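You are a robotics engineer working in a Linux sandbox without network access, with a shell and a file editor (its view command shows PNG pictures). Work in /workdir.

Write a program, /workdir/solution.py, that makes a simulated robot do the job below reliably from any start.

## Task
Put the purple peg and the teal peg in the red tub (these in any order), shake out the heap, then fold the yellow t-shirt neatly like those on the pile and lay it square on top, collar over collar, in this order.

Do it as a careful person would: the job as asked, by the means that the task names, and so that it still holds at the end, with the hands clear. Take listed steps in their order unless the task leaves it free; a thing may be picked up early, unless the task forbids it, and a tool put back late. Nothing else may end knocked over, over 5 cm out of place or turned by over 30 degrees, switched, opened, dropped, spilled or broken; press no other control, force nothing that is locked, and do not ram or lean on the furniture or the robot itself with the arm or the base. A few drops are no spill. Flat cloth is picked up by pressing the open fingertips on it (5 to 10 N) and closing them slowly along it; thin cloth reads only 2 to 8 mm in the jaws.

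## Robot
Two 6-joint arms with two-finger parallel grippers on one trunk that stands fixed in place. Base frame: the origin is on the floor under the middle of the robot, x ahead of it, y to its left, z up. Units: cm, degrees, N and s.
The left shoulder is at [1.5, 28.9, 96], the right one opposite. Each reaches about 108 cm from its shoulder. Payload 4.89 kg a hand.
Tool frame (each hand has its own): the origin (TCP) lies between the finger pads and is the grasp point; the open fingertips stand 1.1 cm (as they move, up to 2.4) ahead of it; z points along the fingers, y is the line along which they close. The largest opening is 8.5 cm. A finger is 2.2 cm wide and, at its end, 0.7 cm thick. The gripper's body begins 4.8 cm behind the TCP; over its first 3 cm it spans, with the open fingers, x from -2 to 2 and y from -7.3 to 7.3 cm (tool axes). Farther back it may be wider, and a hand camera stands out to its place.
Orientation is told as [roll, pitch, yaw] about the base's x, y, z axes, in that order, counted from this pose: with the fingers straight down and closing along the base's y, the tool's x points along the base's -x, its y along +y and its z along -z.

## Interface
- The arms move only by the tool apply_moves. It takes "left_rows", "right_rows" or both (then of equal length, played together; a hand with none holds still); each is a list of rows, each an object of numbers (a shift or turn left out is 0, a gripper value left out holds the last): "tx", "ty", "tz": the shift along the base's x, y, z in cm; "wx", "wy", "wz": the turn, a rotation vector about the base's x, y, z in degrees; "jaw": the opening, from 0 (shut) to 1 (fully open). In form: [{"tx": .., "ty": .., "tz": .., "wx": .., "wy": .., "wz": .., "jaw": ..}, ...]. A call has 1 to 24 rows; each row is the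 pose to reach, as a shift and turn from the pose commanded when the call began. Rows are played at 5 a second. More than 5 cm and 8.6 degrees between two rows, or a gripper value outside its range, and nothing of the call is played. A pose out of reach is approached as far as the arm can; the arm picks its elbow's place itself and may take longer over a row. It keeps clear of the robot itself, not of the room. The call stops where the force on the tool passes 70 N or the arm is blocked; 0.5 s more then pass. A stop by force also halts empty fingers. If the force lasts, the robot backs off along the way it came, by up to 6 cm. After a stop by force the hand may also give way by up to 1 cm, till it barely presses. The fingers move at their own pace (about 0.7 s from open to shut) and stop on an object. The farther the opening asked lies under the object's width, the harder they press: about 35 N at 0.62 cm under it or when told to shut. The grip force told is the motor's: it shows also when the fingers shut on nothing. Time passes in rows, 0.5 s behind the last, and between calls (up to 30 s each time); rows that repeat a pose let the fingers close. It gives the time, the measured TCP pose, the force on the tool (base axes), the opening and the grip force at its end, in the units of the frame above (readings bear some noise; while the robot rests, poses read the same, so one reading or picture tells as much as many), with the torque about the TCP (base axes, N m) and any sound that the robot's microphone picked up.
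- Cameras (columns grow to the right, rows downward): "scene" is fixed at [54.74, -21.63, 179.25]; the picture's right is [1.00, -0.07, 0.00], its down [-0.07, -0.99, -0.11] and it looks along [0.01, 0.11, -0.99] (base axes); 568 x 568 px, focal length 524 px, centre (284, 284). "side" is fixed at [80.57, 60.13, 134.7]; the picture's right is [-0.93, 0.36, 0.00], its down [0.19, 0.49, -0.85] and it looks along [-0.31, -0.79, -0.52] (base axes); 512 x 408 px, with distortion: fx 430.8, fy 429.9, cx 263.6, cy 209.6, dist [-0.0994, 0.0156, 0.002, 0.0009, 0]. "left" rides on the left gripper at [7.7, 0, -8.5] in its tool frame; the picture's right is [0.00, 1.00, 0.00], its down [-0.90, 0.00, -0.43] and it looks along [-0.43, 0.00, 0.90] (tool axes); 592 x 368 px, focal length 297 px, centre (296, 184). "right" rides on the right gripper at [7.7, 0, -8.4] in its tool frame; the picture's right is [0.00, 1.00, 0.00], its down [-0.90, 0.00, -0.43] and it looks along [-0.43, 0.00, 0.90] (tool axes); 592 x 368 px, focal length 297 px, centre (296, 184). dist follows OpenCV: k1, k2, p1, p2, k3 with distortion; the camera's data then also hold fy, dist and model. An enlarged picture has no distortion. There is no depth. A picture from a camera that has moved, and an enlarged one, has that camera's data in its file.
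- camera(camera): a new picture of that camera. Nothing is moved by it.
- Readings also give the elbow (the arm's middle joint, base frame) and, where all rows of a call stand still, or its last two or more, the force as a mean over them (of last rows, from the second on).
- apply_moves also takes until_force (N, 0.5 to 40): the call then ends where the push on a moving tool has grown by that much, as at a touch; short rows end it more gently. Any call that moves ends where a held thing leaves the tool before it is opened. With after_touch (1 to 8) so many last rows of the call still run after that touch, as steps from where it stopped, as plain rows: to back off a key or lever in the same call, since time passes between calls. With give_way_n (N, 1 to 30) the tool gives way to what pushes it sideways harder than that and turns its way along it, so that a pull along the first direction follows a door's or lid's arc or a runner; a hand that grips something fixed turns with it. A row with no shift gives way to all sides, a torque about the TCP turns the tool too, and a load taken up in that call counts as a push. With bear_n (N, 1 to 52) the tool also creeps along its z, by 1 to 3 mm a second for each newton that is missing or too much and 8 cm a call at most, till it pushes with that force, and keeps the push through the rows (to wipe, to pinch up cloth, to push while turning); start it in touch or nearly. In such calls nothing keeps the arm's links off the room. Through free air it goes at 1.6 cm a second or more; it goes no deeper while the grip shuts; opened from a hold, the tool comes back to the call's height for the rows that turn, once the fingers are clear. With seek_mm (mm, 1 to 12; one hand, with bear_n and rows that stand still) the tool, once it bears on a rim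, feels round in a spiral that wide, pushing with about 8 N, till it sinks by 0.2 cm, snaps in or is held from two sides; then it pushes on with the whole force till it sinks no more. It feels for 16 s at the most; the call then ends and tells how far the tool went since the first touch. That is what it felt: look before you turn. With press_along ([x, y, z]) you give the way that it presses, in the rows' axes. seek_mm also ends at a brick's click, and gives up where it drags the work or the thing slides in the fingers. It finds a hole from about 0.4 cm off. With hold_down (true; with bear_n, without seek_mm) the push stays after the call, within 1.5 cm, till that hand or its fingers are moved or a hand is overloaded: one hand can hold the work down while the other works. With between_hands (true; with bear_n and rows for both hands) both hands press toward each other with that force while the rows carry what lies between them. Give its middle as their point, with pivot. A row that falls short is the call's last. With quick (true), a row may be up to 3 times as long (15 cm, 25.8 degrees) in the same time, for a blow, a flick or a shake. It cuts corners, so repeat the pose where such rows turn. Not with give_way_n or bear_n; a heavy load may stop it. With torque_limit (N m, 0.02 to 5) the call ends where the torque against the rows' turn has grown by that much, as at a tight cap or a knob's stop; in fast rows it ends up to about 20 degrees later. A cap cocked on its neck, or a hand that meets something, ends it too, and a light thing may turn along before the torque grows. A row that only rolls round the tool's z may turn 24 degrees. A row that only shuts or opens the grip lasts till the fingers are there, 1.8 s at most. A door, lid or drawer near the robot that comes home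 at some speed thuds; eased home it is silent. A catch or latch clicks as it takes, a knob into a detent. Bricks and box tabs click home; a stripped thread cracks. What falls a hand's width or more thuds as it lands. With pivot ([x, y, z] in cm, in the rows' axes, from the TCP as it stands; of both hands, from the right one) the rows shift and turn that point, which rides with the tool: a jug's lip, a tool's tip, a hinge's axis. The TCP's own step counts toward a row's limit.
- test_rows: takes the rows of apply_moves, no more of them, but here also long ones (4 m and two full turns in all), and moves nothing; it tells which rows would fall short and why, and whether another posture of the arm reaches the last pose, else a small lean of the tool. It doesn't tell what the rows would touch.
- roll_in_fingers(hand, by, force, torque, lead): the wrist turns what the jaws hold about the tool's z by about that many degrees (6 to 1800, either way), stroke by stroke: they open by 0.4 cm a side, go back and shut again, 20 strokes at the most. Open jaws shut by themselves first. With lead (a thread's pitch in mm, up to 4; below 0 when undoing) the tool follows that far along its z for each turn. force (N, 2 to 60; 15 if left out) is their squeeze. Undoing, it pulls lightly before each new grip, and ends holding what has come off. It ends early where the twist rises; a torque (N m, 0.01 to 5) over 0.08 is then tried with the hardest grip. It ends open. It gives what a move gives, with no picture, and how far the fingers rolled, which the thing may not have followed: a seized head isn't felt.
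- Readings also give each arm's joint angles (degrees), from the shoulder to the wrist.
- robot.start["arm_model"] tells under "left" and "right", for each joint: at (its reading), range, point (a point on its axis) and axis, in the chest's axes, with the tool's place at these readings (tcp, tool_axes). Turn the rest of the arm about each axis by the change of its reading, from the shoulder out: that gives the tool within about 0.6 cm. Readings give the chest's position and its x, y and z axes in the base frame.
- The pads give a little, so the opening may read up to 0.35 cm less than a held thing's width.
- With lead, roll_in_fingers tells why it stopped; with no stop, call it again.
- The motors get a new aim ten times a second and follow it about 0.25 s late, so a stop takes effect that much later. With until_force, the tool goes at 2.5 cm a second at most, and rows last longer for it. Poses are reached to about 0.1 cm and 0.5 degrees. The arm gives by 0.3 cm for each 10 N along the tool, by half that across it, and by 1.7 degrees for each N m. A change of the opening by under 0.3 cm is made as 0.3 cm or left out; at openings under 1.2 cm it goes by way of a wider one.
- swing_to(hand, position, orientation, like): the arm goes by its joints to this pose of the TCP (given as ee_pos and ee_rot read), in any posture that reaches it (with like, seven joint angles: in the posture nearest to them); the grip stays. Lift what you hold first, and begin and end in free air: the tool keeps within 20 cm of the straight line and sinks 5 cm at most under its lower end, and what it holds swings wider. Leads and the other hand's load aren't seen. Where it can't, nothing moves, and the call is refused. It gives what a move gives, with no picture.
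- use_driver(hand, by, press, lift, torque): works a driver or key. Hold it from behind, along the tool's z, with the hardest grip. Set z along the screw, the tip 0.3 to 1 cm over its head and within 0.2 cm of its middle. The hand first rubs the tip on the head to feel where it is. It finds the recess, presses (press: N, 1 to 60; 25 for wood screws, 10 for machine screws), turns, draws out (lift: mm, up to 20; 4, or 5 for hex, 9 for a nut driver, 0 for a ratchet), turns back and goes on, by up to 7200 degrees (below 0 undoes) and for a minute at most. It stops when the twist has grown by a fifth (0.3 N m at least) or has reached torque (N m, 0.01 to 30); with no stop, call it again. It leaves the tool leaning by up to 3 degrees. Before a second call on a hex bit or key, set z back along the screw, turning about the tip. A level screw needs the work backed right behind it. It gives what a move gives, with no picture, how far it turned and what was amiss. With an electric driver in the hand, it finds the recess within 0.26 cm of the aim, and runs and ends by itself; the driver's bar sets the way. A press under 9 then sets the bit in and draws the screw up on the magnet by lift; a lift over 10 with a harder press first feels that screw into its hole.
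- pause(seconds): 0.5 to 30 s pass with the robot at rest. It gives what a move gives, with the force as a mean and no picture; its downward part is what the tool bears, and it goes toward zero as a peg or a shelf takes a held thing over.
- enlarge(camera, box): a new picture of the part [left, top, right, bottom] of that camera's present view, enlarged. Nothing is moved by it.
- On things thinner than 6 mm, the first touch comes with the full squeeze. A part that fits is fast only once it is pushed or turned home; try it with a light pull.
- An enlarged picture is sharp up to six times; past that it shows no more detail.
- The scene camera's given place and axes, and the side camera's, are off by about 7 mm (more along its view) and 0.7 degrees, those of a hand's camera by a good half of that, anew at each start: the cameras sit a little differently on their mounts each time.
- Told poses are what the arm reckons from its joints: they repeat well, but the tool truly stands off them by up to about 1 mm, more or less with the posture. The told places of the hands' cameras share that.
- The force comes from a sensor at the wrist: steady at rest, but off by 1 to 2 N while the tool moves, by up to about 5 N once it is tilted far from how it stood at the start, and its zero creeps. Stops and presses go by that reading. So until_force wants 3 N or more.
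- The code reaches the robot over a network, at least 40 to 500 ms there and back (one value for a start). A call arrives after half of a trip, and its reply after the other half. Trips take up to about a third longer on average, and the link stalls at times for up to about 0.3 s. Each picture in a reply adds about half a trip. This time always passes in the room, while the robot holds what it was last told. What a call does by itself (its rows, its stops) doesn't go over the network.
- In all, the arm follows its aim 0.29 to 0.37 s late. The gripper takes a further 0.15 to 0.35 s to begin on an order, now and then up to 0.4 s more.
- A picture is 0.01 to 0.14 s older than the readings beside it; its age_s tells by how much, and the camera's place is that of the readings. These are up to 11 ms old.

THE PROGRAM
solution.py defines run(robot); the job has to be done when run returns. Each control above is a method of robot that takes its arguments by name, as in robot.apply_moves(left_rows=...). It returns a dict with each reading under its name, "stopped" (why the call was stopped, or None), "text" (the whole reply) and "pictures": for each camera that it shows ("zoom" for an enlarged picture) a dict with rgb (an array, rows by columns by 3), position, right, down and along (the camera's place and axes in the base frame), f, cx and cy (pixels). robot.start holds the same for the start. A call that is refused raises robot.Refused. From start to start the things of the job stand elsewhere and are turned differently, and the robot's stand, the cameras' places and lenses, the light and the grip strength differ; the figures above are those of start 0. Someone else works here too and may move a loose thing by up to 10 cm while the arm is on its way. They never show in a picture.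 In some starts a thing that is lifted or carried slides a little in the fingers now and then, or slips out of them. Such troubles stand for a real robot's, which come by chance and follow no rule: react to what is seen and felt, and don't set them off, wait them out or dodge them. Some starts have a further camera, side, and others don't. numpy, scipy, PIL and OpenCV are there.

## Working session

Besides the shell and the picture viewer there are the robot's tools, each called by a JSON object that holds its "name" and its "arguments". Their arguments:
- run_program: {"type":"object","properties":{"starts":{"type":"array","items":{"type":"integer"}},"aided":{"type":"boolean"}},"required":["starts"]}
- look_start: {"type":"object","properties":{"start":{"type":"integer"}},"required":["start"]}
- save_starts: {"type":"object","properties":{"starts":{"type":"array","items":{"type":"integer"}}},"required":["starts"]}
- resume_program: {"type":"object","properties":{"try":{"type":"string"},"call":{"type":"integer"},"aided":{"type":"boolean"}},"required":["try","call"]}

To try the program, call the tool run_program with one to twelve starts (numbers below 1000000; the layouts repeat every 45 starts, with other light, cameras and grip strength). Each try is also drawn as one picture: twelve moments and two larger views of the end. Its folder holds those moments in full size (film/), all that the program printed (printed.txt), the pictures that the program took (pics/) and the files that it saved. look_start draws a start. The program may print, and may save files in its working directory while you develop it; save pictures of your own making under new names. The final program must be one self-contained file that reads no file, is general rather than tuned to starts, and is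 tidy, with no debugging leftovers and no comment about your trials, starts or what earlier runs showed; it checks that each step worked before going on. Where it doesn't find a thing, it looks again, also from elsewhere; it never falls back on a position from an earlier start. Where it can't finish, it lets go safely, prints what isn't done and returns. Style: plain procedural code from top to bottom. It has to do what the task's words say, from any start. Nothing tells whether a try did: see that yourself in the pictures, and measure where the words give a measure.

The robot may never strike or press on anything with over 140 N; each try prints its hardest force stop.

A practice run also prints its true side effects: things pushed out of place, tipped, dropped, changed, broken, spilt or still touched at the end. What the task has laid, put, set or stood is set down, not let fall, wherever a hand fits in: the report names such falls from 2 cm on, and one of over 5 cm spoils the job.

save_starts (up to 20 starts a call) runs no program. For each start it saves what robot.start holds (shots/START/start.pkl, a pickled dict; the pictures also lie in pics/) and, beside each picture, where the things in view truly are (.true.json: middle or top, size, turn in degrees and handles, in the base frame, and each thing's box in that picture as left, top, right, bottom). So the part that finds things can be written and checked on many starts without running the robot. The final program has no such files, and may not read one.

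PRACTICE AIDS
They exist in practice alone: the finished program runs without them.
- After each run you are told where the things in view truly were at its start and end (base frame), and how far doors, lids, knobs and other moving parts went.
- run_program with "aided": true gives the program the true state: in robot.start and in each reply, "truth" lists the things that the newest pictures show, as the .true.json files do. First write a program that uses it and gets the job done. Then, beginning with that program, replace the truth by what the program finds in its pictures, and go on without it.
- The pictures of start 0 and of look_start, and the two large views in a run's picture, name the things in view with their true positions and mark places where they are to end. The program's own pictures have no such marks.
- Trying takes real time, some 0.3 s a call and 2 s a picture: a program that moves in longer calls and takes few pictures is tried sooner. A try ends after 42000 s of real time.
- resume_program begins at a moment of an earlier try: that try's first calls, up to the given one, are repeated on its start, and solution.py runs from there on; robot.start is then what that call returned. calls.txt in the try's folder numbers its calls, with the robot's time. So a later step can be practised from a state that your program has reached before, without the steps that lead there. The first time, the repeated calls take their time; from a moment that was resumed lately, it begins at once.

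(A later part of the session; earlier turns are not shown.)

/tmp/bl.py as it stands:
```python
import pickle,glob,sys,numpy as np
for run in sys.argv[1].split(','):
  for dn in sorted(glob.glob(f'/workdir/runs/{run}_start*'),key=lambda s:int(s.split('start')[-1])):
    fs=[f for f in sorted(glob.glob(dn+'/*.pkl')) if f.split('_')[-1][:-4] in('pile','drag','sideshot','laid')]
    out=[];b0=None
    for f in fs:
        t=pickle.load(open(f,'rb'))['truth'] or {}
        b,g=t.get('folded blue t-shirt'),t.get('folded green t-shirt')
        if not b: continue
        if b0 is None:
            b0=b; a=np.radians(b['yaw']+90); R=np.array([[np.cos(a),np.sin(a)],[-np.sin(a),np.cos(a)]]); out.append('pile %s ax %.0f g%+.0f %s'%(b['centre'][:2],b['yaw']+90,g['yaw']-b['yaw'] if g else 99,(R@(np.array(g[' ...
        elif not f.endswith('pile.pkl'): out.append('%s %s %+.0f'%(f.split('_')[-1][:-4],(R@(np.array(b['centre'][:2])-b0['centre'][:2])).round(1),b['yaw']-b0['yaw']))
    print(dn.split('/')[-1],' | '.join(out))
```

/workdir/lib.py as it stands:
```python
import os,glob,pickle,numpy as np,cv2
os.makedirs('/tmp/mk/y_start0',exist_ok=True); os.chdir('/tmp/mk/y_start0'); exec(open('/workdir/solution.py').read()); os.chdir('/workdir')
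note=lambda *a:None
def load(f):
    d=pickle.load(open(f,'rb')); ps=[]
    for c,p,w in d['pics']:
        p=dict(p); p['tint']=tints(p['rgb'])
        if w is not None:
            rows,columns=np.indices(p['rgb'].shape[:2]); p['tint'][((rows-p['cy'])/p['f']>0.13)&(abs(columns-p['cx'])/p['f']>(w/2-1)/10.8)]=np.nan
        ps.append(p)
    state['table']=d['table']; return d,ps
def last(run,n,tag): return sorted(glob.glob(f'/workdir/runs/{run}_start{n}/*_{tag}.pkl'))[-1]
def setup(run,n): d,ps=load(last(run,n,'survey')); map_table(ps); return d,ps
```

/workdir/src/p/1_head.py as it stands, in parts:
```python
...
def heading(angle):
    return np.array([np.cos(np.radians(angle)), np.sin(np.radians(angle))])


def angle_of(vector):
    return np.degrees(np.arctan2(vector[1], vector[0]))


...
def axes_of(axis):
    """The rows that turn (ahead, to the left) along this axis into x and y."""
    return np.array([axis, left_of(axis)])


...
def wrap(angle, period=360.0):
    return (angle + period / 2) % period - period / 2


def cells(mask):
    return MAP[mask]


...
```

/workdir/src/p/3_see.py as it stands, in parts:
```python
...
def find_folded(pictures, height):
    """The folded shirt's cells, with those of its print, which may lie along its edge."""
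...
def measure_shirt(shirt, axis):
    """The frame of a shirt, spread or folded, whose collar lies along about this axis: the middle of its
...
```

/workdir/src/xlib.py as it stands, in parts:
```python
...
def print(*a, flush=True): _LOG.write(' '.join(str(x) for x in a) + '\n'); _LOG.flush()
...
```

```bash
cd /workdir; python3 score.py 017; python3 /tmp/bl.py 017; for d in runs/017_start*; do echo == $d; grep -E '^(DRAG|laid|MISS|MISH|TROUB|bundle|path|inset)' $d/log.txt | sed 's/origin:\[[^]]*\] //; s/ area:[0-9.]*//' | cut -c1-200; done
```

```text
017 26   18.1x21.9 f-3.7 c+2.6 l+1.2 r-2.0 fill0.81 own 17.9x21.6 a-0 fill 0.81 out 1.8 neck [14.7  1.8] (-2.0, 3.9) seen pile off [4.2 1. ] 7.6
017 26   19.1x23.6 f+1.1 c-0.4 l+1.6 r-1.4 fill0.81 own 18.6x23.4 a+4 fill 0.82 out 1.5 neck [9.2 3.1] (0.3, 3.6) seen pile off [-0.4 -0.1] 0.1
017 27   19.2x24.6 f+2.4 c-0.7 l+2.5 r-2.3 fill0.83 own 18.8x24.4 a-1 fill 0.83 out 1.3 neck [10.6  0.9] (0.1, 4.1) seen pile off [-0.9  0.4] 1.4
017 27   21.6x23.3 f+1.1 c-0.7 l+3.4 r-0.8 fill0.78 own 21.4x22.3 a+6 fill 0.80 out 1.5 neck [10.2  2.6] (0.1, 3.6) seen pile off [-0.9  0.4] 1.4
017 28   20.9x24.7 f+1.3 c+0.6 l+1.9 r+0.1 fill0.83 own 20.2x24.7 a+5 fill 0.84 out 1.6 neck [11.3  2.4] (0.1, 3.9) seen pile off [-0.2  0.2] 1.8
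017 28   24.9x22.3 f-0.1 c-0.5 l+5.3 r+0.7 fill0.78 own 21.6x24.7 a-5 fill 0.79 out 1.8 neck [9.7 5.4] (0.2, 4.2) seen pile off [-0.4  0.1] 0.8
017 29   20.7x23.4 f+0.9 c-0.4 l+2.1 r-0.3 fill0.82 own 19.5x23.4 a+6 fill 0.85 out 1.6 neck [11.1  3.8] (0.1, 3.9) seen pile off [-0.9 -0.9] 0.9
017 29   23.3x22.4 f+1.5 c-2.0 l+2.6 r+1.8 fill0.75 own 21.9x23.1 a-5 fill 0.76 out 1.7 neck [7.4 4.6] (0.1, 4.4) seen pile off [-0.9 -0.9] 0.8
017 315  21.7x24.4 f+2.3 c-0.8 l+2.8 r+0.0 fill0.84 own 21.7x23.6 a+3 fill 0.84 out 1.6 neck [9.9 1.5] (0.1, 3.4) seen pile off [-0.8 -0.1] 0.3
017 315  25.0x23.1 f+1.4 c-1.2 l+4.5 r+1.6 fill0.78 own 22.3x24.8 a+4 fill 0.80 out 1.8 neck [9.4 1.5] (0.1, 3.7) seen pile off [-0.7 -0.2] 0.4
017 318  19.3x25.0 f+2.8 c-0.7 l+1.6 r-1.3 fill0.75 own 17.1x24.4 a+11 fill 0.85 out 1.9 neck [8.6 3.8] (0.1, 4.4) seen pile off [-0.7 -0.1] 0.8
017 318  20.9x23.8 f-1.3 c+2.1 l+1.7 r+0.4 fill0.76 own 20.2x23.2 a-6 fill 0.79 out 1.7 neck [14.   0.2] (0.4, 4.1) seen pile off [-0.4 -0.2] 0.1
017 319  19.8x25.0 f+0.3 c+1.8 l+1.2 r-0.2 fill0.84 own 19.1x24.4 a-4 fill 0.87 out 1.6 neck [12.4  1.4] (-0.3, 3.7) seen pile off [ 0.6 -0.1] -5.1
017 319  21.9x22.2 f+0.3 c-1.0 l+1.5 r+1.5 fill0.85 own 21.6x21.8 a-1 fill 0.85 out 1.3 neck [9.9 2.2] (-0.2, 4.6) seen pile off [-0.7 -0.4] 0.8
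017 323  19.4x22.0 f+0.6 c-1.5 l+1.0 r-0.5 fill0.83 own 19.1x21.1 a-4 fill 0.85 out 1.5 neck [9.5 0.7] (0.1, 4.4) seen pile off [-0.8 -0.3] 0.5
017 323  23.1x21.4 f-0.7 c-0.9 l+3.3 r+0.9 fill0.82 own 20.8x22.9 a+2 fill 0.83 out 1.4 neck [10.2  2.8] (0.7, 3.7) seen pile off [-0.9 -0.2] 0.4
017 326  20.6x25.2 f+3.2 c-0.8 l+1.2 r+0.5 fill0.70 own 20.9x23.1 a+13 fill 0.74 out 2.1 neck [8.9 0.5] (0.1, 4.5) seen pile off [-0.9 -0.2] 0.2
017 326  24.8x23.3 f+0.4 c-0.0 l+5.3 r+0.6 fill0.71 own 22.1x25.1 a+8 fill 0.72 out 1.9 neck [9.4 2.4] (1.5, 5.4) seen pile off [-0.8 -0.3] -0.1
017 329  19.7x23.7 f+2.0 c-1.2 l+0.5 r+0.3 fill0.82 own 19.2x23.5 a-4 fill 0.83 out 1.5 neck [ 9.3 -1.8] (0.1, 4.1) seen pile off [-1.2 -0.3] 1.2
017 329  19.7x22.9 f+2.0 c-2.0 l+0.5 r+0.3 fill0.83 own 19.5x22.7 a-0 fill 0.83 out 1.5 neck [ 8.8 -0.8] (0.1, 4.0) seen pile off [-1.3 -0.4] 0.9
017 335  20.8x21.3 f-6.1 c+4.6 l+4.8 r-2.9 fill0.82 own 20.0x21.0 a+5 fill 0.85 out 1.4 neck [15.  4.] (-3.0, 3.6) seen pile off [5.2 3.1] 9.8
017 335  24.7x23.2 f-0.2 c+0.5 l+4.7 r+1.1 fill0.78 own 22.5x24.2 a+5 fill 0.81 out 1.8 neck [9.8 3. ] (1.1, 4.1) seen pile off [-0.2  0.1] 1.6
017 337  20.6x23.6 f-0.9 c+1.6 l+1.4 r+0.3 fill0.81 own 20.2x23.5 a+1 fill 0.82 out 1.3 neck [11.5  3.7] (0.4, 4.0) seen pile off [ 0.4 -0. ] 4.8
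017 337  23.9x23.0 f-0.8 c+0.9 l+3.4 r+1.6 fill0.76 own 21.5x23.5 a-10 fill 0.81 out 1.6 neck [9.8 6.1] (1.6, 3.8) seen pile off [-0.2 -0.3] 1.4
017_start26 pile [104.4, -37.4] ax 44 g-3 [1.  0.2] | drag [0. 0.] +0 | laid [-4.6 -0.7] -7 | drag [-4.6 -0.7] -7 | laid [-4.6 -0.7] -7
017_start27 pile [97.8, -44.6] ax 50 g-3 [1.3 0.6] | drag [0. 0.] +0 | laid [0. 0.] +0 | drag [0. 0.] +0 | laid [0. 0.] +0
017_start28 pile [104.2, -38.6] ax 43 g-2 [1.  0.2] | drag [-0.1 -0.1] -1 | laid [-0.2 -0.1] -1 | drag [-0.1 -0.1] -1 | laid [-0.1 -0.1] -1
017_start29 pile [110.6, -49.9] ax 67 g-3 [1.  0.4] | drag [0. 0.] +0 | laid [0. 0.] +0 | drag [0. 0.] +0 | laid [0. 0.] +0
017_start315 pile [101.1, -43.8] ax 53 g-3 [1.3 0.7] | drag [0. 0.] +0 | laid [-0.1 -0.1] +0 | drag [ 0.1 -0.1] +0 | laid [ 0.1 -0.1] +0
017_start318 pile [108.3, -49.7] ax 36 g-2 [ 1.  -0.3] | drag [ 0.  -0.1] +0 | laid [ 0.  -0.1] +0 | drag [ 0.4 -0.2] +0 | laid [ 0.4 -0.2] +0
017_start319 pile [99.0, -55.6] ax 33 g-3 [0.9 0.1] | drag [0. 0.] +0 | laid [-1.4 -0.4] +5 | drag [-1.4 -0.4] +6 | laid [-4.1 -2.2] +4
017_start323 pile [98.6, -46.5] ax 47 g-3 [1.  0.4] | drag [0. 0.] +0 | laid [0. 0.] +0 | drag [0. 0.] +0 | laid [0. 0.] +0
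017_start326 pile [109.9, -31.9] ax 36 g-3 [ 1.  -0.1] | drag [0. 0.] +0 | laid [-0.1 -0.1] +0 | drag [ 0.2 -0.1] +0 | laid [ 0.1 -0.2] -1
017_start329 pile [102.7, -44.1] ax 23 g-2 [0.7 0.7] | drag [0. 0.] +0 | laid [-0.  -0.1] +0 | drag [-0.  -0.1] +0 | laid [-0.  -0.1] +0
017_start335 pile [96.0, -42.0] ax 48 g-2 [1.2 0.6] | drag [0. 0.] +0 | laid [-5.7 -2.3] -8 | drag [-5.7 -2.3] -8 | laid [-5.7 -2.3] -8
017_start337 pile [97.7, -47.2] ax 26 g-3 [0.8 0.6] | drag [0. 0.] +0 | laid [-0.5 -0.3] -4 | drag [-0.5 -0.3] -4 | laid [-0.5 -0.3] -4
== runs/017_start26
bundle {axis:<4.2> width:15.09 length:22.04 middle:[90.9  3.4] sides:[7.714 7.862]}
bundle {axis:<126.1> width:15.37 length:24.35 middle:[78.8  5.9] sides:[8.128 8.15]}
inset 2.3
path miss 2.998 slant 44.68 38.35 reach 107
DRAG [112.7 -36.   86.3  -2.4  46.5  11.3   0. ] error -13.43 miss 2.998 swerve 2.545
laid {axis:<40.7> width:15.18 length:21.07 middle:[103.7 -38.8] sides:[9.534 8.09]} beyond [ 1.  -0.8 -1.1 -1. ] short [4.2 0.6 0.6 1.1]
path miss 0.09828 slant 54.4 43.35 reach 89.41
bundle {axis:<-27.7> width:16.64 length:22.89 middle:[82.5 -5.3] sides:[9.045 9.518]}
bundle {axis:<78.8> width:17.2 length:23.33 middle:[80.9  2.9] sides:[9.925 9.085]}
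inset 2.3
path miss 1.623 slant 48.06 31.53 reach 107
DRAG [109.9 -41.1  86.3 -13.8  33.4   7.8   0. ] error -16.73 miss 1.624 swerve 3.684
laid {axis:<40.0> width:16.66 length:22.61 middle:[100.2 -40.9] sides:[9.482 9.038]} beyond [ 0.5 -2.  -0.6  1.3] short [0.7 0.7 0.7 0.7]
== runs/017_start27
bundle {axis:<3.2> width:16.79 length:21.74 middle:[87.9 -7.9] sides:[8.611 8.513]}
bundle {axis:<126.3> width:17.53 length:24.44 middle:[73.3 -3.4] sides:[9.334 9.503]}
inset 2.3
path miss 1.148 slant 33.84 25.09 reach 99.04
DRAG [103.2 -41.9  86.7  -9.5  17.8   9.2   0. ] error -3.418 miss 1.148 swerve 0.5536
laid {axis:<57.6> width:16.44 length:23.99 middle:[ 95.  -44.9] sides:[9.359 9.992]} beyond [ 4.2 -2.   0.3  1.9] short [0.7 0.7 0.7 0.7]
path miss 0.1552 slant 66.82 64.14 reach 80.97
bundle {axis:<-27.2> width:17.27 length:22.56 middle:[ 76.5 -14.2] sides:[9.413 9.472]}
bundle {axis:<74.6> width:18.05 length:21.45 middle:[81.8 -0.6] sides:[10.57 10.53]}
inset 2.3
path miss 0.6524 slant 27.66 20.39 reach 97.06
DRAG [102.  -41.   86.7 -15.4  18.6   7.3   0. ] error -1.368 miss 0.6524 swerve 0.1744
laid {axis:<55.5> width:18.4 length:21.22 middle:[ 95.8 -44.1] sides:[10.27 11.01]} beyond [ 0.5 -0.4  0.3  2.7] short [0.7 0.7 0.7 0.7]
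TROUBLE an edge of the shirt lies 2.7 cm off the pile's Traceback (most recent call last):
== runs/017_start28
bundle {axis:<0.2> width:18.05 length:21.49 middle:[87.7 -4.1] sides:[9.116 9.413]}
bundle {axis:<127.8> width:18.96 length:23.83 middle:[78.3  5. ] sides:[10.45 9.914]}
inset 2.3
path miss 1.074 slant 37.7 33.72 reach 107
DRAG [110.7 -37.9  86.3 -14.   38.4   7.8   0. ] error -14.87 miss 1.074 swerve 3.365
laid {axis:<44.5> width:19.04 length:23.1 middle:[103.3 -38.7] sides:[10.37 10.02]} beyond [ 1.  -0.   0.   1.1] short [0.7 0.7 0.7 0.7]
path miss 0.2349 slant 53.65 35.34 reach 87.57
bundle {axis:<-33.3> width:19.52 length:22.19 middle:[82.1 -7.8] sides:[11.13 10.28]}
bundle {axis:<77.3> width:21.97 length:21.79 middle:[81.4  3.3] sides:[12.53 12.61]}
inset 2.3
path miss 0.9165 slant 37.58 22.89 reach 106.7
DRAG [110.7 -34.3  86.3 -15.2  38.6   7.4   0. ] error -10.4 miss 0.9165 swerve 2.314
laid {axis:<50.5> width:21.68 length:20.75 middle:[102.8 -37.8] sides:[12.01 12.48]} beyond [-0.6  0.5 -0.5  4.7] short [0.7 0.7 0.7 0.7]
TROUBLE an edge of the shirt lies 4.7 cm off the pile's Traceback (most recent call last):
== runs/017_start29
bundle {axis:<6.9> width:16.46 length:21.34 middle:[ 88.9 -12.4] sides:[8.381 8.417]}
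bundle {axis:<127.0> width:17.17 length:22.69 middle:[ 82.  -13.5] sides:[9.134 9.214]}
inset 5.3
path miss 8.74 slant 54.73 25.99 reach 107
DRAG [113.  -44.5  86.4   7.9  44.2   9.1   0. ] error -21.78 miss 8.749 swerve 3.178
laid {axis:<76.7> width:17.55 length:22.81 middle:[109.7 -50.4] sides:[9.395 9.698]} beyond [ 0.  -1.8  0.2  2.6] short [0.7 0.7 0.7 0.7]
path miss 0.1945 slant 70.32 27.91 reach 97.85
bundle {axis:<-32.4> width:18.91 length:22.86 middle:[ 85.9 -15.8] sides:[10.66 10.18]}
bundle {axis:<75.2> width:20.88 length:22.19 middle:[ 84.2 -13.1] sides:[12.24 12.4]}
inset 5.3
path miss 6.714 slant 59.33 19.59 reach 107
DRAG [113.  -43.9  86.4   4.4  45.   13.2   0. ] error -11.96 miss 6.718 swerve 1.279
laid {axis:<78.1> width:19.28 length:20.63 middle:[110.2 -51.5] sides:[10.83 11.71]} beyond [ 0.6  0.5 -1.5  3.1] short [0.7 0.7 0.7 0.7]
TROUBLE an edge of the shirt lies 3.1 cm off the pile's Traceback (most recent call last):
== runs/017_start315
bundle {axis:<1.9> width:17.47 length:21.83 middle:[ 89. -10.] sides:[9.071 9.251]}
bundle {axis:<120.8> width:18.75 length:23.97 middle:[76.  -1.8] sides:[9.823 9.946]}
inset 2.3
path miss 1.024 slant 29.23 21.63 reach 101.1
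DRAG [106.  -40.2  86.2 -11.5  23.1   8.6   0. ] error -6.243 miss 1.024 swerve 1.273
laid {axis:<59.2> width:19.71 length:22.87 middle:[ 99.2 -44.4] sides:[10.38 11.41]} beyond [ 1.2 -0.6 -0.6  2.6] short [0.7 0.7 0.7 0.7]
path miss 0.1741 slant 67.91 38.5 reach 84.02
bundle {axis:<-24.0> width:19.25 length:22.34 middle:[ 81.2 -13.1] sides:[10.59 10.76]}
bundle {axis:<74.2> width:21.39 length:22.24 middle:[83.8 -0.6] sides:[11.73 12.21]}
inset 2.3
path miss 0.4979 slant 22.4 15.69 reach 98.97
DRAG [104.8 -38.7  86.2 -16.4  23.7   7.    0. ] error -2.142 miss 0.4979 swerve 0.4009
laid {axis:<56.7> width:21.6 length:21.44 middle:[ 99.5 -44.2] sides:[12.25 12.36]} beyond [ 0.5  1.  -1.1  4. ] short [0.7 0.7 0.7 0.7]
TROUBLE an edge of the shirt lies 4.0 cm off the pile's Traceback (most recent call last):
== runs/017_start318
MISHAP stopped in row 5 (right hand): the held thing left the tool; the commanded pose is now the measured one
MISHAP stopped in row 6 (right hand): the held thing left the tool; the commanded pose is now the measured one
MISHAP stopped in row 4 (right hand): the held thing left the tool; the commanded pose is now the measured one
bundle {axis:<1.1> width:14.89 length:21.51 middle:[ 87.4 -12.6] sides:[7.546 7.553]}
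bundle {axis:<124.8> width:15.19 length:23.72 middle:[77.5 -6.3] sides:[7.81 8.346]}
inset 2.3
path miss 10.95 slant 59.94 51.09 reach 107
DRAG [112.8 -48.   86.3  -6.3  47.2  10.2   0. ] error -8.275 miss 10.96 swerve -0.6557
laid {axis:<45.8> width:15.95 length:23.07 middle:[106.4 -50.3] sides:[8.685 8.407]} beyond [ 2.1 -1.8 -0.3  1.4] short [0.7 0.7 0.7 0.7]
path miss 0.004272 slant 61.69 50.19 reach 91.85
bundle {axis:<-23.2> width:16.86 length:22.45 middle:[ 84.8 -15.8] sides:[8.94 10.03]}
bundle {axis:<79.0> width:17.58 length:23.06 middle:[87.  -7.8] sides:[9.373 9.629]}
inset 2.3
path miss 8.646 slant 53.77 44.61 reach 107
DRAG [112.9 -46.   86.3 -13.5  48.4   7.9   0. ] error -17.18 miss 8.654 swerve 2.079
laid {axis:<40.3> width:18.69 length:21.81 middle:[109.5 -48. ] sides:[10.57 10.19]} beyond [-1.7 -0.2  2.1  1.5] short [1.6 0.7 0.7 0.7]
== runs/017_start319
bundle {axis:<2.8> width:17.55 length:21.67 middle:[ 85.8 -13.8] sides:[8.933 8.95]}
bundle {axis:<126.1> width:17.76 length:23.28 middle:[ 70.7 -10.6] sides:[9.823 9.578]}
inset 2.3
path miss 1.608 slant 41 25.9 reach 104.8
DRAG [106.1 -55.1  86.2 -23.7  29.5   4.6   0. ] error -22.31 miss 1.608 swerve 5.051
laid {axis:<34.4> width:18.48 length:23 middle:[ 98.  -55.4] sides:[9.493 9.582]} beyond [ 0.2 -1.3  0.4  1. ] short [0.7 0.7 0.7 0.7]
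path miss 0.212 slant 48.14 34.9 reach 82.87
bundle {axis:<-26.5> width:18.35 length:22.59 middle:[ 78.3 -22.9] sides:[9.487 9.527]}
bundle {axis:<78.1> width:20.31 length:21.82 middle:[ 82.8 -11.2] sides:[10.99 11.03]}
inset 2.3
path miss 0.7974 slant 32.12 17.73 reach 100.1
DRAG [104.1 -52.7  86.2 -24.3  24.5   4.4   0. ] error -6.503 miss 0.7974 swerve 1.392
laid {axis:<39.5> width:19.8 length:21.27 middle:[ 97.6 -57.2] sides:[10.7 10.76]} beyond [-0.6  0.6 -0.8  1.3] short [3.6 0.7 0.7 0.7]
TROUBLE an edge of the shirt lies 3.6 cm off the pile's Traceback (most recent call last):
== runs/017_start323
bundle {axis:<-0.4> width:17.51 length:20.75 middle:[87.3 -7.3] sides:[9.086 9.169]}
bundle {axis:<127.6> width:18.17 length:21.82 middle:[74.8 -4.4] sides:[9.605 9.556]}
inset 2.3
path miss 0.7734 slant 32.91 2.288 reach 99.79
DRAG [104.6 -42.7  86.6 -12.6  23.2   8.2   0. ] error -7.812 miss 0.7734 swerve 1.717
laid {axis:<49.4> width:17.4 length:20.36 middle:[ 97.1 -46.8] sides:[9.248 9.787]} beyond [-0.  -1.  -0.9  1.3] short [0.7 0.7 0.7 0.7]
path miss 0.2235 slant 55.58 35.12 reach 82.91
bundle {axis:<-29.0> width:18.81 length:20.64 middle:[ 76.3 -14.4] sides:[9.986 10.12]}
bundle {axis:<72.8> width:20.81 length:20.3 middle:[83.3 -3.4] sides:[11.79 11.51]}
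inset 2.3
path miss 0.5539 slant 23.32 16 reach 96.91
DRAG [102.5 -40.4  86.6 -21.   19.2   5.5   0. ] error -1.913 miss 0.5539 swerve 0.3315
laid {axis:<50.0> width:20.57 length:20.21 middle:[ 97.7 -46. ] sides:[11.33 11.37]} beyond [-1.4  0.5 -0.1  3.4] short [1.2 0.7 0.7 0.7]
TROUBLE an edge of the shirt lies 3.4 cm off the pile's Traceback (most recent call last):
== runs/017_start326
bundle {axis:<1.5> width:16.26 length:21.6 middle:[90.4  1.4] sides:[8.616 8.296]}
bundle {axis:<127.6> width:17.47 length:24.24 middle:[80.4  6.5] sides:[9.11 9.211]}
inset 2.3
path miss 12.13 slant 91.23 91.23 reach 107
DRAG [112.1 -28.1  86.4   1.2  45.8  12.3   0. ] error -10.47 miss 12.15 swerve -0.4084
laid {axis:<46.7> width:16.85 length:21.56 middle:[108.7 -33.9] sides:[10.94 9.737]} beyond [ 2.2 -0.  -0.7  0.9] short [0.7 0.7 0.7 0.7]
path miss 0.08585 slant 65.42 54.31 reach 94.71
bundle {axis:<-28.1> width:17.52 length:22.15 middle:[86.2 -1.7] sides:[9.936 10.18]}
bundle {axis:<74.6> width:19.88 length:21.49 middle:[81.   4.3] sides:[11.04 11.43]}
inset 2.3
path miss 12.8 slant 67.1 61.37 reach 107
DRAG [111.9 -26.7  86.4  -8.3  42.6  14.6   0. ] error -6.449 miss 12.83 swerve -1.556
laid {axis:<41.2> width:21.58 length:20.63 middle:[108.6 -30.4] sides:[12.43 12.36]} beyond [-0.6 -0.2  0.2  5.1] short [0.7 0.7 0.7 0.7]
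TROUBLE an edge of the shirt lies 5.1 cm off the pile's Traceback (most recent call last):
== runs/017_start329
MISHAP stopped in row 11 (right hand): the held thing left the tool; the commanded pose is now the measured one
bundle {axis:<0.1> width:15.55 length:21 middle:[86.8 -6.1] sides:[8.072 7.936]}
bundle {axis:<127.1> width:16.2 length:22.93 middle:[76.4 -1.7] sides:[8.352 8.712]}
inset 2.3
path miss 2.232 slant 58.76 56.53 reach 107
DRAG [111.2 -48.3  86.4 -13.9  38.4   7.8   0. ] error -22.61 miss 2.232 swerve 4.971
laid {axis:<25.2> width:17.27 length:22.52 middle:[101.1 -44.8] sides:[9.544 9.868]} beyond [ 0.7 -0.2 -0.3  0.4] short [0.7 0.7 0.7 0.7]
path miss 0.1079 slant 45.93 41.85 reach 85.57
bundle {axis:<-24.6> width:16.39 length:22.34 middle:[ 81.7 -12.2] sides:[9.055 9.166]}
bundle {axis:<78.5> width:16.99 length:22.22 middle:[82.9 -1.4] sides:[8.84 8.956]}
inset 2.3
path miss 1.782 slant 56.68 51.39 reach 107
DRAG [111.3 -47.6  86.4 -16.3  38.7   7.    0. ] error -22.09 miss 1.782 swerve 4.953
laid {axis:<25.8> width:17.19 length:22.13 middle:[100.8 -45. ] sides:[9.466 9.967]} beyond [ 0.6 -0.3 -1.1  0.5] short [0.7 0.7 0.7 0.7]
== runs/017_start335
MISHAP stopped in row 2 (right hand): the held thing left the tool; the commanded pose is now the measured one
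bundle {axis:<1.4> width:18.3 length:20.88 middle:[90.  -1.2] sides:[9.481 9.484]}
bundle {axis:<129.3> width:18.72 length:22.66 middle:[71.5  0.2] sides:[9.994 10.09]}
inset 2.3
path miss 0.758 slant 33.83 20.49 reach 98.01
DRAG [102.1 -37.9  86.4 -12.1  18.2   8.4   0. ] error -4.624 miss 0.758 swerve 0.943
laid {axis:<48.3> width:18.46 length:20.34 middle:[ 95.6 -42.3] sides:[10.07 9.764]} beyond [-0.5  0.2 -1.5  0.2] short [6.8 0.7 0.7 0.7]
path miss 0.3431 slant 48.06 17.98 reach 80.97
bundle {axis:<-32.4> width:19.05 length:21.81 middle:[ 74.3 -10.2] sides:[10.25 10.38]}
bundle {axis:<77.1> width:21.4 length:21.18 middle:[80.7  2.5] sides:[12.23 11.98]}
inset 2.3
path miss 0.6513 slant 21.03 16.09 reach 94.01
DRAG [ 98.4 -42.3  86.4 -28.6  19.8   2.9   0. ] error 0.9164 miss 0.6513 swerve -0.3823
laid {axis:<46.7> width:21.51 length:21.88 middle:[ 93.5 -46.6] sides:[12.06 12.17]} beyond [-0.8  0.8 -0.   4. ] short [0.7 0.7 0.7 0.7]
TROUBLE an edge of the shirt lies 4.0 cm off the pile's Traceback (most recent call last):
== runs/017_start337
bundle {axis:<2.0> width:17.69 length:21.04 middle:[84.3 -7.1] sides:[9.042 8.991]}
bundle {axis:<130.0> width:18.11 length:22.77 middle:[73.4 -5.2] sides:[9.43 9.49]}
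inset 2.3
path miss 1.132 slant 45.46 43.25 reach 104.4
DRAG [106.5 -48.2  86.6 -21.4  24.3   0.3   0. ] error -11.89 miss 1.132 swerve 2.623
laid {axis:<27.2> width:18.34 length:22.56 middle:[ 98.4 -47.1] sides:[9.8 10.15]} beyond [-0.4  0.4  1.   0.2] short [0.8 0.7 0.7 0.7]
path miss 0.2683 slant 35.18 6.852 reach 84.39
bundle {axis:<-33.8> width:19.61 length:20.81 middle:[ 76.8 -16.1] sides:[11.06 10.37]}
bundle {axis:<76.4> width:21.52 length:21.55 middle:[82.9 -3.6] sides:[12.36 11.95]}
inset 2.3
path miss 1.158 slant 43.91 22.9 reach 105.2
DRAG [105.2 -47.1  86.6 -34.8  25.    0.7   0. ] error -7.822 miss 1.158 swerve 1.625
laid {axis:<26.0> width:20.73 length:21.8 middle:[ 98.1 -46.6] sides:[11.54 11.95]} beyond [-1.3  0.9  0.6  2.9] short [0.7 0.7 0.7 0.7]
TROUBLE an edge of the shirt lies 2.9 cm off the pile's Traceback (most recent call last):
```

View /workdir/pics/m.png

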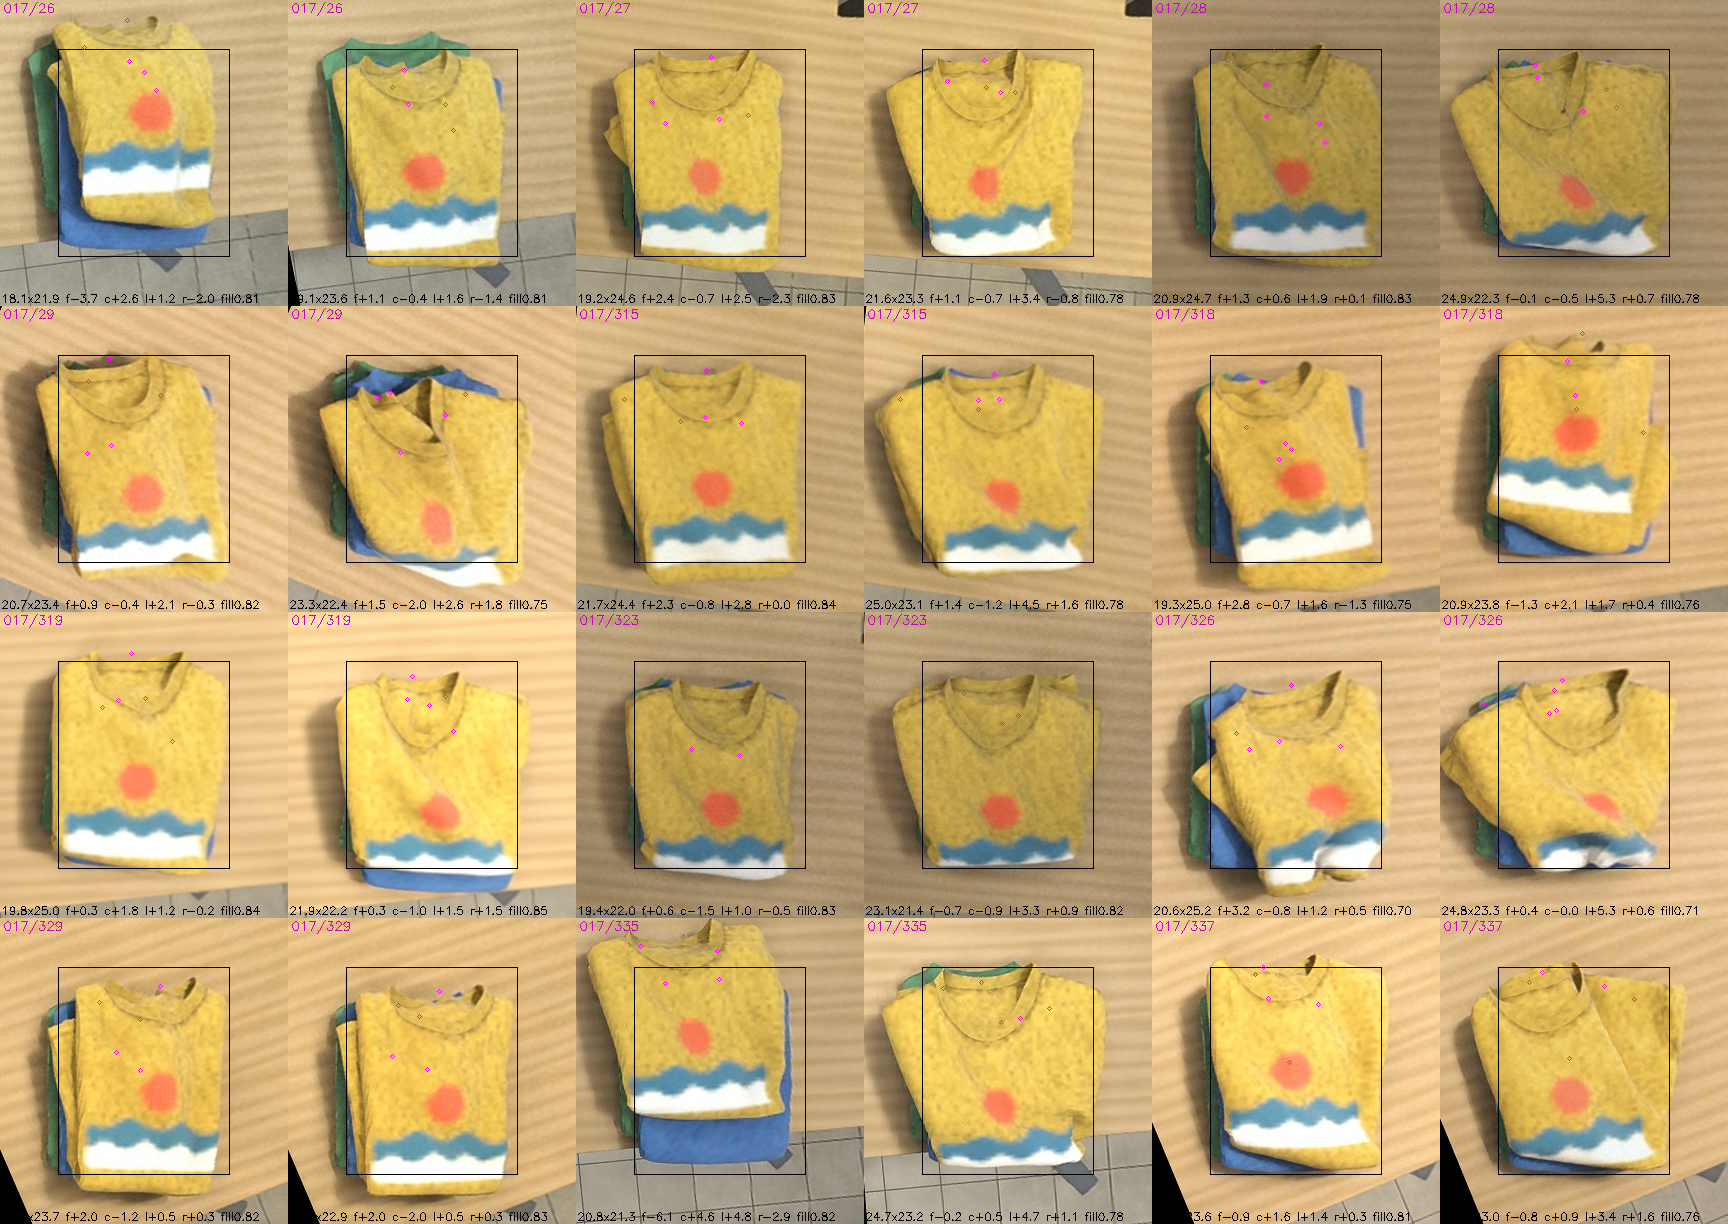

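```bash
cd /workdir; cat > /tmp/cal3.py <<'EOF'
import re,glob,sys,pickle,numpy as np
exec(open('/workdir/lib.py').read())
np.set_printoptions(precision=2,suppress=True,linewidth=200)
def arr(s): return np.array([float(x) for x in s.split()])
rows=[]
for run in sys.argv[1].split(','):
 for dn in sorted(glob.glob(f'/workdir/runs/{run}_start*')):
  n=dn.split('start')[-1]
  LL=open(dn+'/log.txt').read(); parts=LL.split('TRUTH laid'); fs=sorted(glob.glob(dn+'/*_laid.pkl'))
  if not fs: continue
  setup(run,n)
  for k,f in enumerate(fs):
    L=parts[k]+'TRUTH laid'+parts[k+1].split('\n')[0]
    pf=[g for g in sorted(glob.glob(dn+'/*_pile.pkl')) if g<f][-1]
    b=pickle.load(open(pf,'rb'))['truth']['folded blue t-shirt']
    c,ax=np.array(b['centre'][:2]),heading(b['yaw']+90); R=axes_of(ax)
    B=re.findall(r'\nbundle \{origin:\[(.*?)\] axis:<(.*?)> width:(\S+) length:(\S+) middle:\[(.*?)\]',L)[-1]
    TB=re.findall(r'TRUTH bundle \{centre:\[(.*?)\].*?neck:\[(.*?)\]',L)[-1]
    TL=re.findall(r'TRUTH laid \{centre:\[(.*?)\].*?neck:\[(.*?)\]',L)[-1]
    TD=re.findall(r'TRUTH drag \{centre:\[(.*?)\].*?neck:\[(.*?)\]',L)[-1]
    D=re.findall(r'\ndrag \[(.*?)\] \[(.*?)\] held \[(.*?)\] stop \[(.*?)\] (\S+) (\S+) (\S+)',L)[-1]
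    E=re.findall(r'DRAG \[(.*?)\] error (\S+) miss (\S+) swerve (\S+)',L)[-1]
    END=arr(re.findall(r'\nEND \[(.*?)\]',L)[-1])
    bax=float(B[1]); held=arr(D[2])[:2]; goal=END[:2]; stop=arr(D[3])
    Rb=axes_of(heading(bax)); c0,n0=[Rb@(arr(t)[:2]-held) for t in TB]; c1,n1=[R@(arr(t)[:2]-goal) for t in TL]
    cd,nd=[axes_of(heading(bax+float(D[4])))@(arr(t)[:2]-stop) for t in TD]
    y=(angle_of(c1)-angle_of(c0)+angle_of(n1)-angle_of(n0))/2; et=(angle_of(cd)-angle_of(c0)+angle_of(nd)-angle_of(n0))/2
    d,ps=load(f); m=find_folded(ps,d['pile']['height']+1.2); P=(cells(m)-c)@R.T; lo,hi=np.percentile(P,(1,99),0); la=measure_shirt(m,ax)
    b1=d['truth']['folded blue t-shirt']; sh=R@(np.array(b1['centre'][:2])-c)
    e,miss,sw=[float(x) for x in E[1:]]; ang=wrap(angle_of(la['axis'])-angle_of(ax)); mid=(lo+hi)/2; tc=R@(arr(TL[0])[:2]-c)
    print(run,n.ljust(3),k,'e %5.1f true e %5.1f'%(e,et),'sw %4.1f miss %4.1f'%(sw,miss),'pred %4.1f'%(e+miss+4.1*sw),'y %5.1f ang %5.1f'%(y,ang),'mid',mid,'size',hi-lo,'true c',tc,'bundle %.1f %.1f'%(float(B[3]),float(B[2])),'shove',sh,'lean',arr(E[0])[4:6],'goal',R@(goal-c))
    rows.append([k,e,sw,miss,y,ang,*mid,et,np.hypot(*sh)])
rows=np.array(rows); np.save('/tmp/rows.npy',rows)
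for sel,name in ((rows[:,0]==0,'first'),(rows[:,0]>=0,'all')):
  r=rows[sel]; X=np.c_[np.ones(len(r)),r[:,1:4]]
  for j,t in ((4,'y'),(5,'ang'),(6,'mid x'),(7,'mid y')):
    w=np.linalg.lstsq(X,r[:,j],rcond=None)[0]; print(name,t,'mean %.2f sd %.2f'%(r[:,j].mean(),r[:,j].std()),w,'res %.2f'%(r[:,j]-X@w).std())
EOF
python3 /tmp/cal3.py 017; for d in runs/017_start*; do grep '^  \.' $d/log.txt | tail -1 | grep -o 'real [0-9]*'; done | tr '\n' ' '; nproc
```

```text
017 26  0 e -13.4 true e -16.1 sw  2.5 miss  3.0 pred  0.0 y  -5.5 ang  -2.9 mid [-1.51 -0.4 ] size [21.  15.8] true c [-1.05 -0.37] bundle 24.4 15.4 shove [-4.58 -0.72] lean [46.5 11.3] goal [-10.94  -5.42]
017 26  1 e -16.7 true e -20.9 sw  3.7 miss  1.6 pred -0.0 y  -1.0 ang   3.0 mid [-1.08  1.48] size [21.9  17.28] true c [-1.36  1.02] bundle 23.3 17.2 shove [0. 0.] lean [33.4  7.8] goal [-10.51  -5.48]
017 27  0 e  -3.4 true e  -6.3 sw  0.6 miss  1.1 pred -0.0 y   1.8 ang   8.4 mid [-2.54  2.28] size [24.34 17.51] true c [-2.01  1.31] bundle 24.4 17.5 shove [0. 0.] lean [17.8  9.2] goal [-11.52  -5.88]
017 27  1 e  -1.4 true e   2.3 sw  0.2 miss  0.7 pred -0.0 y   3.4 ang   5.4 mid [-0.84  2.08] size [21.09 19.59] true c [-0.73  1.34] bundle 21.4 18.1 shove [0. 0.] lean [18.6  7.3] goal [-9.66 -5.76]
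017 28  0 e -14.9 true e -20.5 sw  3.4 miss  1.1 pred  0.0 y  -3.5 ang   1.4 mid [-0.82  0.69] size [22.61 19.2 ] true c [-1.86  0.5 ] bundle 23.8 19.0 shove [-0.21 -0.08] lean [38.4  7.8] goal [-10.88  -6.54]
017 28  1 e -10.4 true e -16.3 sw  2.3 miss  0.9 pred  0.0 y   0.4 ang   8.1 mid [-0.47  2.19] size [20.18 22.74] true c [-0.98  1.15] bundle 21.8 22.0 shove [0. 0.] lean [38.6  7.4] goal [-9.17 -7.49]
017 29  0 e -21.8 true e -24.3 sw  3.2 miss  8.7 pred -0.0 y   5.8 ang   9.5 mid [-0.89  1.18] size [21.89 18.75] true c [-0.93  1.67] bundle 22.7 17.2 shove [0. 0.] lean [44.2  9.1] goal [-10.64  -3.86]
017 29  1 e -12.0 true e -22.7 sw  1.3 miss  6.7 pred  0.0 y   0.1 ang  11.1 mid [-1.89  0.39] size [20.33 21.24] true c [-1.53  0.54] bundle 22.2 20.9 shove [0. 0.] lean [45.  13.2] goal [-10.43  -4.86]
017 315 0 e  -6.2 true e  -8.8 sw  1.3 miss  1.0 pred  0.0 y   0.2 ang   6.4 mid [-1.72  1.34] size [22.22 20.03] true c [-1.9  1.2] bundle 24.0 18.8 shove [-0.08 -0.06] lean [23.1  8.6] goal [-10.68  -6.92]
017 315 1 e  -2.1 true e  -0.3 sw  0.4 miss  0.5 pred -0.0 y   0.8 ang   3.7 mid [-1.57  1.34] size [20.91 22.6 ] true c [-1.46  1.78] bundle 22.2 21.4 shove [0. 0.] lean [23.7  7. ] goal [-9.64 -7.64]
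017 318 0 e  -8.3 true e  -9.4 sw -0.7 miss 11.0 pred -0.0 y   6.5 ang   9.7 mid [-1.78  1.29] size [22.95 17.37] true c [-3.07  0.87] bundle 23.7 15.2 shove [-0.06 -0.08] lean [47.2 10.2] goal [-10.6  -5.4]
017 318 1 e -17.2 true e -22.6 sw  2.1 miss  8.7 pred -0.0 y  -6.6 ang   4.3 mid [1.5  0.76] size [21.55 18.48] true c [1.76 1.57] bundle 23.1 17.6 shove [0. 0.] lean [48.4  7.9] goal [-8.93 -6.  ]
017 319 0 e -22.3 true e -27.4 sw  5.1 miss  1.6 pred  0.0 y  -1.5 ang   1.4 mid [-0.77  0.73] size [22.41 18.21] true c [-1.57  1.26] bundle 23.3 17.8 shove [-1.35 -0.43] lean [29.5  4.6] goal [-10.38  -6.62]
017 319 1 e  -6.5 true e  -8.2 sw  1.4 miss  0.8 pred  0.0 y  -3.7 ang   0.4 mid [-0.81  0.03] size [20.55 20.1 ] true c [-0.85  0.69] bundle 21.8 20.3 shove [-2.9  -1.51] lean [24.5  4.4] goal [-9.37 -7.6 ]
017 323 0 e  -7.8 true e -11.2 sw  1.7 miss  0.8 pred  0.0 y  -2.5 ang   2.7 mid [-1.35  1.03] size [19.97 17.66] true c [-1.72  1.26] bundle 21.8 18.2 shove [0. 0.] lean [23.2  8.2] goal [-10.14  -6.72]
017 323 1 e  -1.9 true e  -2.6 sw  0.3 miss  0.6 pred  0.0 y  -4.3 ang   3.0 mid [-0.28  1.2 ] size [19.71 21.25] true c [-0.16  1.63] bundle 20.3 20.8 shove [0. 0.] lean [19.2  5.5] goal [-8.31 -7.07]
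017 326 0 e -10.5 true e -12.8 sw -0.4 miss 12.2 pred  0.0 y  -1.7 ang  10.6 mid [-2.24 -0.13] size [22.51 18.44] true c [-2.98 -1.05] bundle 24.2 17.5 shove [-0.06 -0.08] lean [45.8 12.3] goal [-11.22  -6.43]
017 326 1 e  -6.4 true e -10.2 sw -1.6 miss 12.8 pred  0.0 y   3.0 ang   5.2 mid [-0.32  2.21] size [20.67 22.55] true c [-1.07  2.26] bundle 21.5 19.9 shove [-0.06 -0.08] lean [42.6 14.6] goal [-8.64 -6.95]
017 329 0 e -22.6 true e -19.9 sw  5.0 miss  2.2 pred  0.0 y   0.2 ang   2.3 mid [-1.75 -0.06] size [22.08 17.8 ] true c [-1.48  0.09] bundle 22.9 16.2 shove [-0.04 -0.09] lean [38.4  7.8] goal [-11.14  -6.03]
017 329 1 e -22.1 true e -21.8 sw  5.0 miss  1.8 pred -0.0 y  -2.1 ang   2.7 mid [-2.24  0.08] size [21.49 17.71] true c [-1.81  0.34] bundle 22.2 17.0 shove [0. 0.] lean [38.7  7. ] goal [-10.76  -6.41]
017 335 0 e  -4.6 true e  -7.5 sw  0.9 miss  0.8 pred  0.0 y  -5.9 ang   0.1 mid [-0.56  0.22] size [19.83 18.62] true c [-0.13  0.29] bundle 22.7 18.7 shove [-5.72 -2.32] lean [18.2  8.4] goal [-9.85 -6.85]
017 335 1 e   0.9 true e   1.1 sw -0.4 miss  0.7 pred  0.0 y  -1.2 ang   6.6 mid [0.15 1.65] size [21.03 22.67] true c [-0.38  1.1 ] bundle 21.2 21.4 shove [0. 0.] lean [19.8  2.9] goal [-8.3 -7.4]
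017 337 0 e -11.9 true e -16.4 sw  2.6 miss  1.1 pred -0.0 y  -5.6 ang   1.2 mid [ 0.56 -0.24] size [22.27 18.92] true c [-0.    0.22] bundle 22.8 18.1 shove [-0.49 -0.32] lean [24.3  0.3] goal [-9.86 -6.98]
017 337 1 e  -7.8 true e -15.5 sw  1.6 miss  1.2 pred -0.0 y  -3.6 ang   3.4 mid [0.75 0.87] size [20.94 21.73] true c [0.08 0.72] bundle 21.6 21.5 shove [0. 0.] lean [25.   0.7] goal [-8.55 -7.55]
first y mean -0.98 sd 3.97 [   -4.13  -425.5  -1744.02  -424.84] res 2.99
first ang mean 4.23 sd 4.28 [   3.25 -110.81 -454.92 -110.19] res 2.79
first mid x mean -1.28 sd 0.80 [  -1.61 -127.78 -523.66 -127.8 ] res 0.62
first mid y mean 0.66 sd 0.77 [   1.09  -45.24 -185.6   -45.27] res 0.72
all y mean -1.11 sd 3.46 [  -1.67  -70.77 -290.39  -70.47] res 3.16
all ang mean 4.49 sd 3.59 [  4.07  31.91 130.28  32.3 ] res 2.91
all mid x mean -0.94 sd 0.98 [  -0.81 -116.55 -477.87 -116.56] res 0.94
all mid y mean 0.93 sd 0.80 [  1.42 -20.91 -85.96 -20.95] res 0.71
real 9567 real 8099 real 9302 real 9671 real 9486 real 10590 real 9046 real 8826 real 8508 real 9060 real 8977 real 8723 2
```

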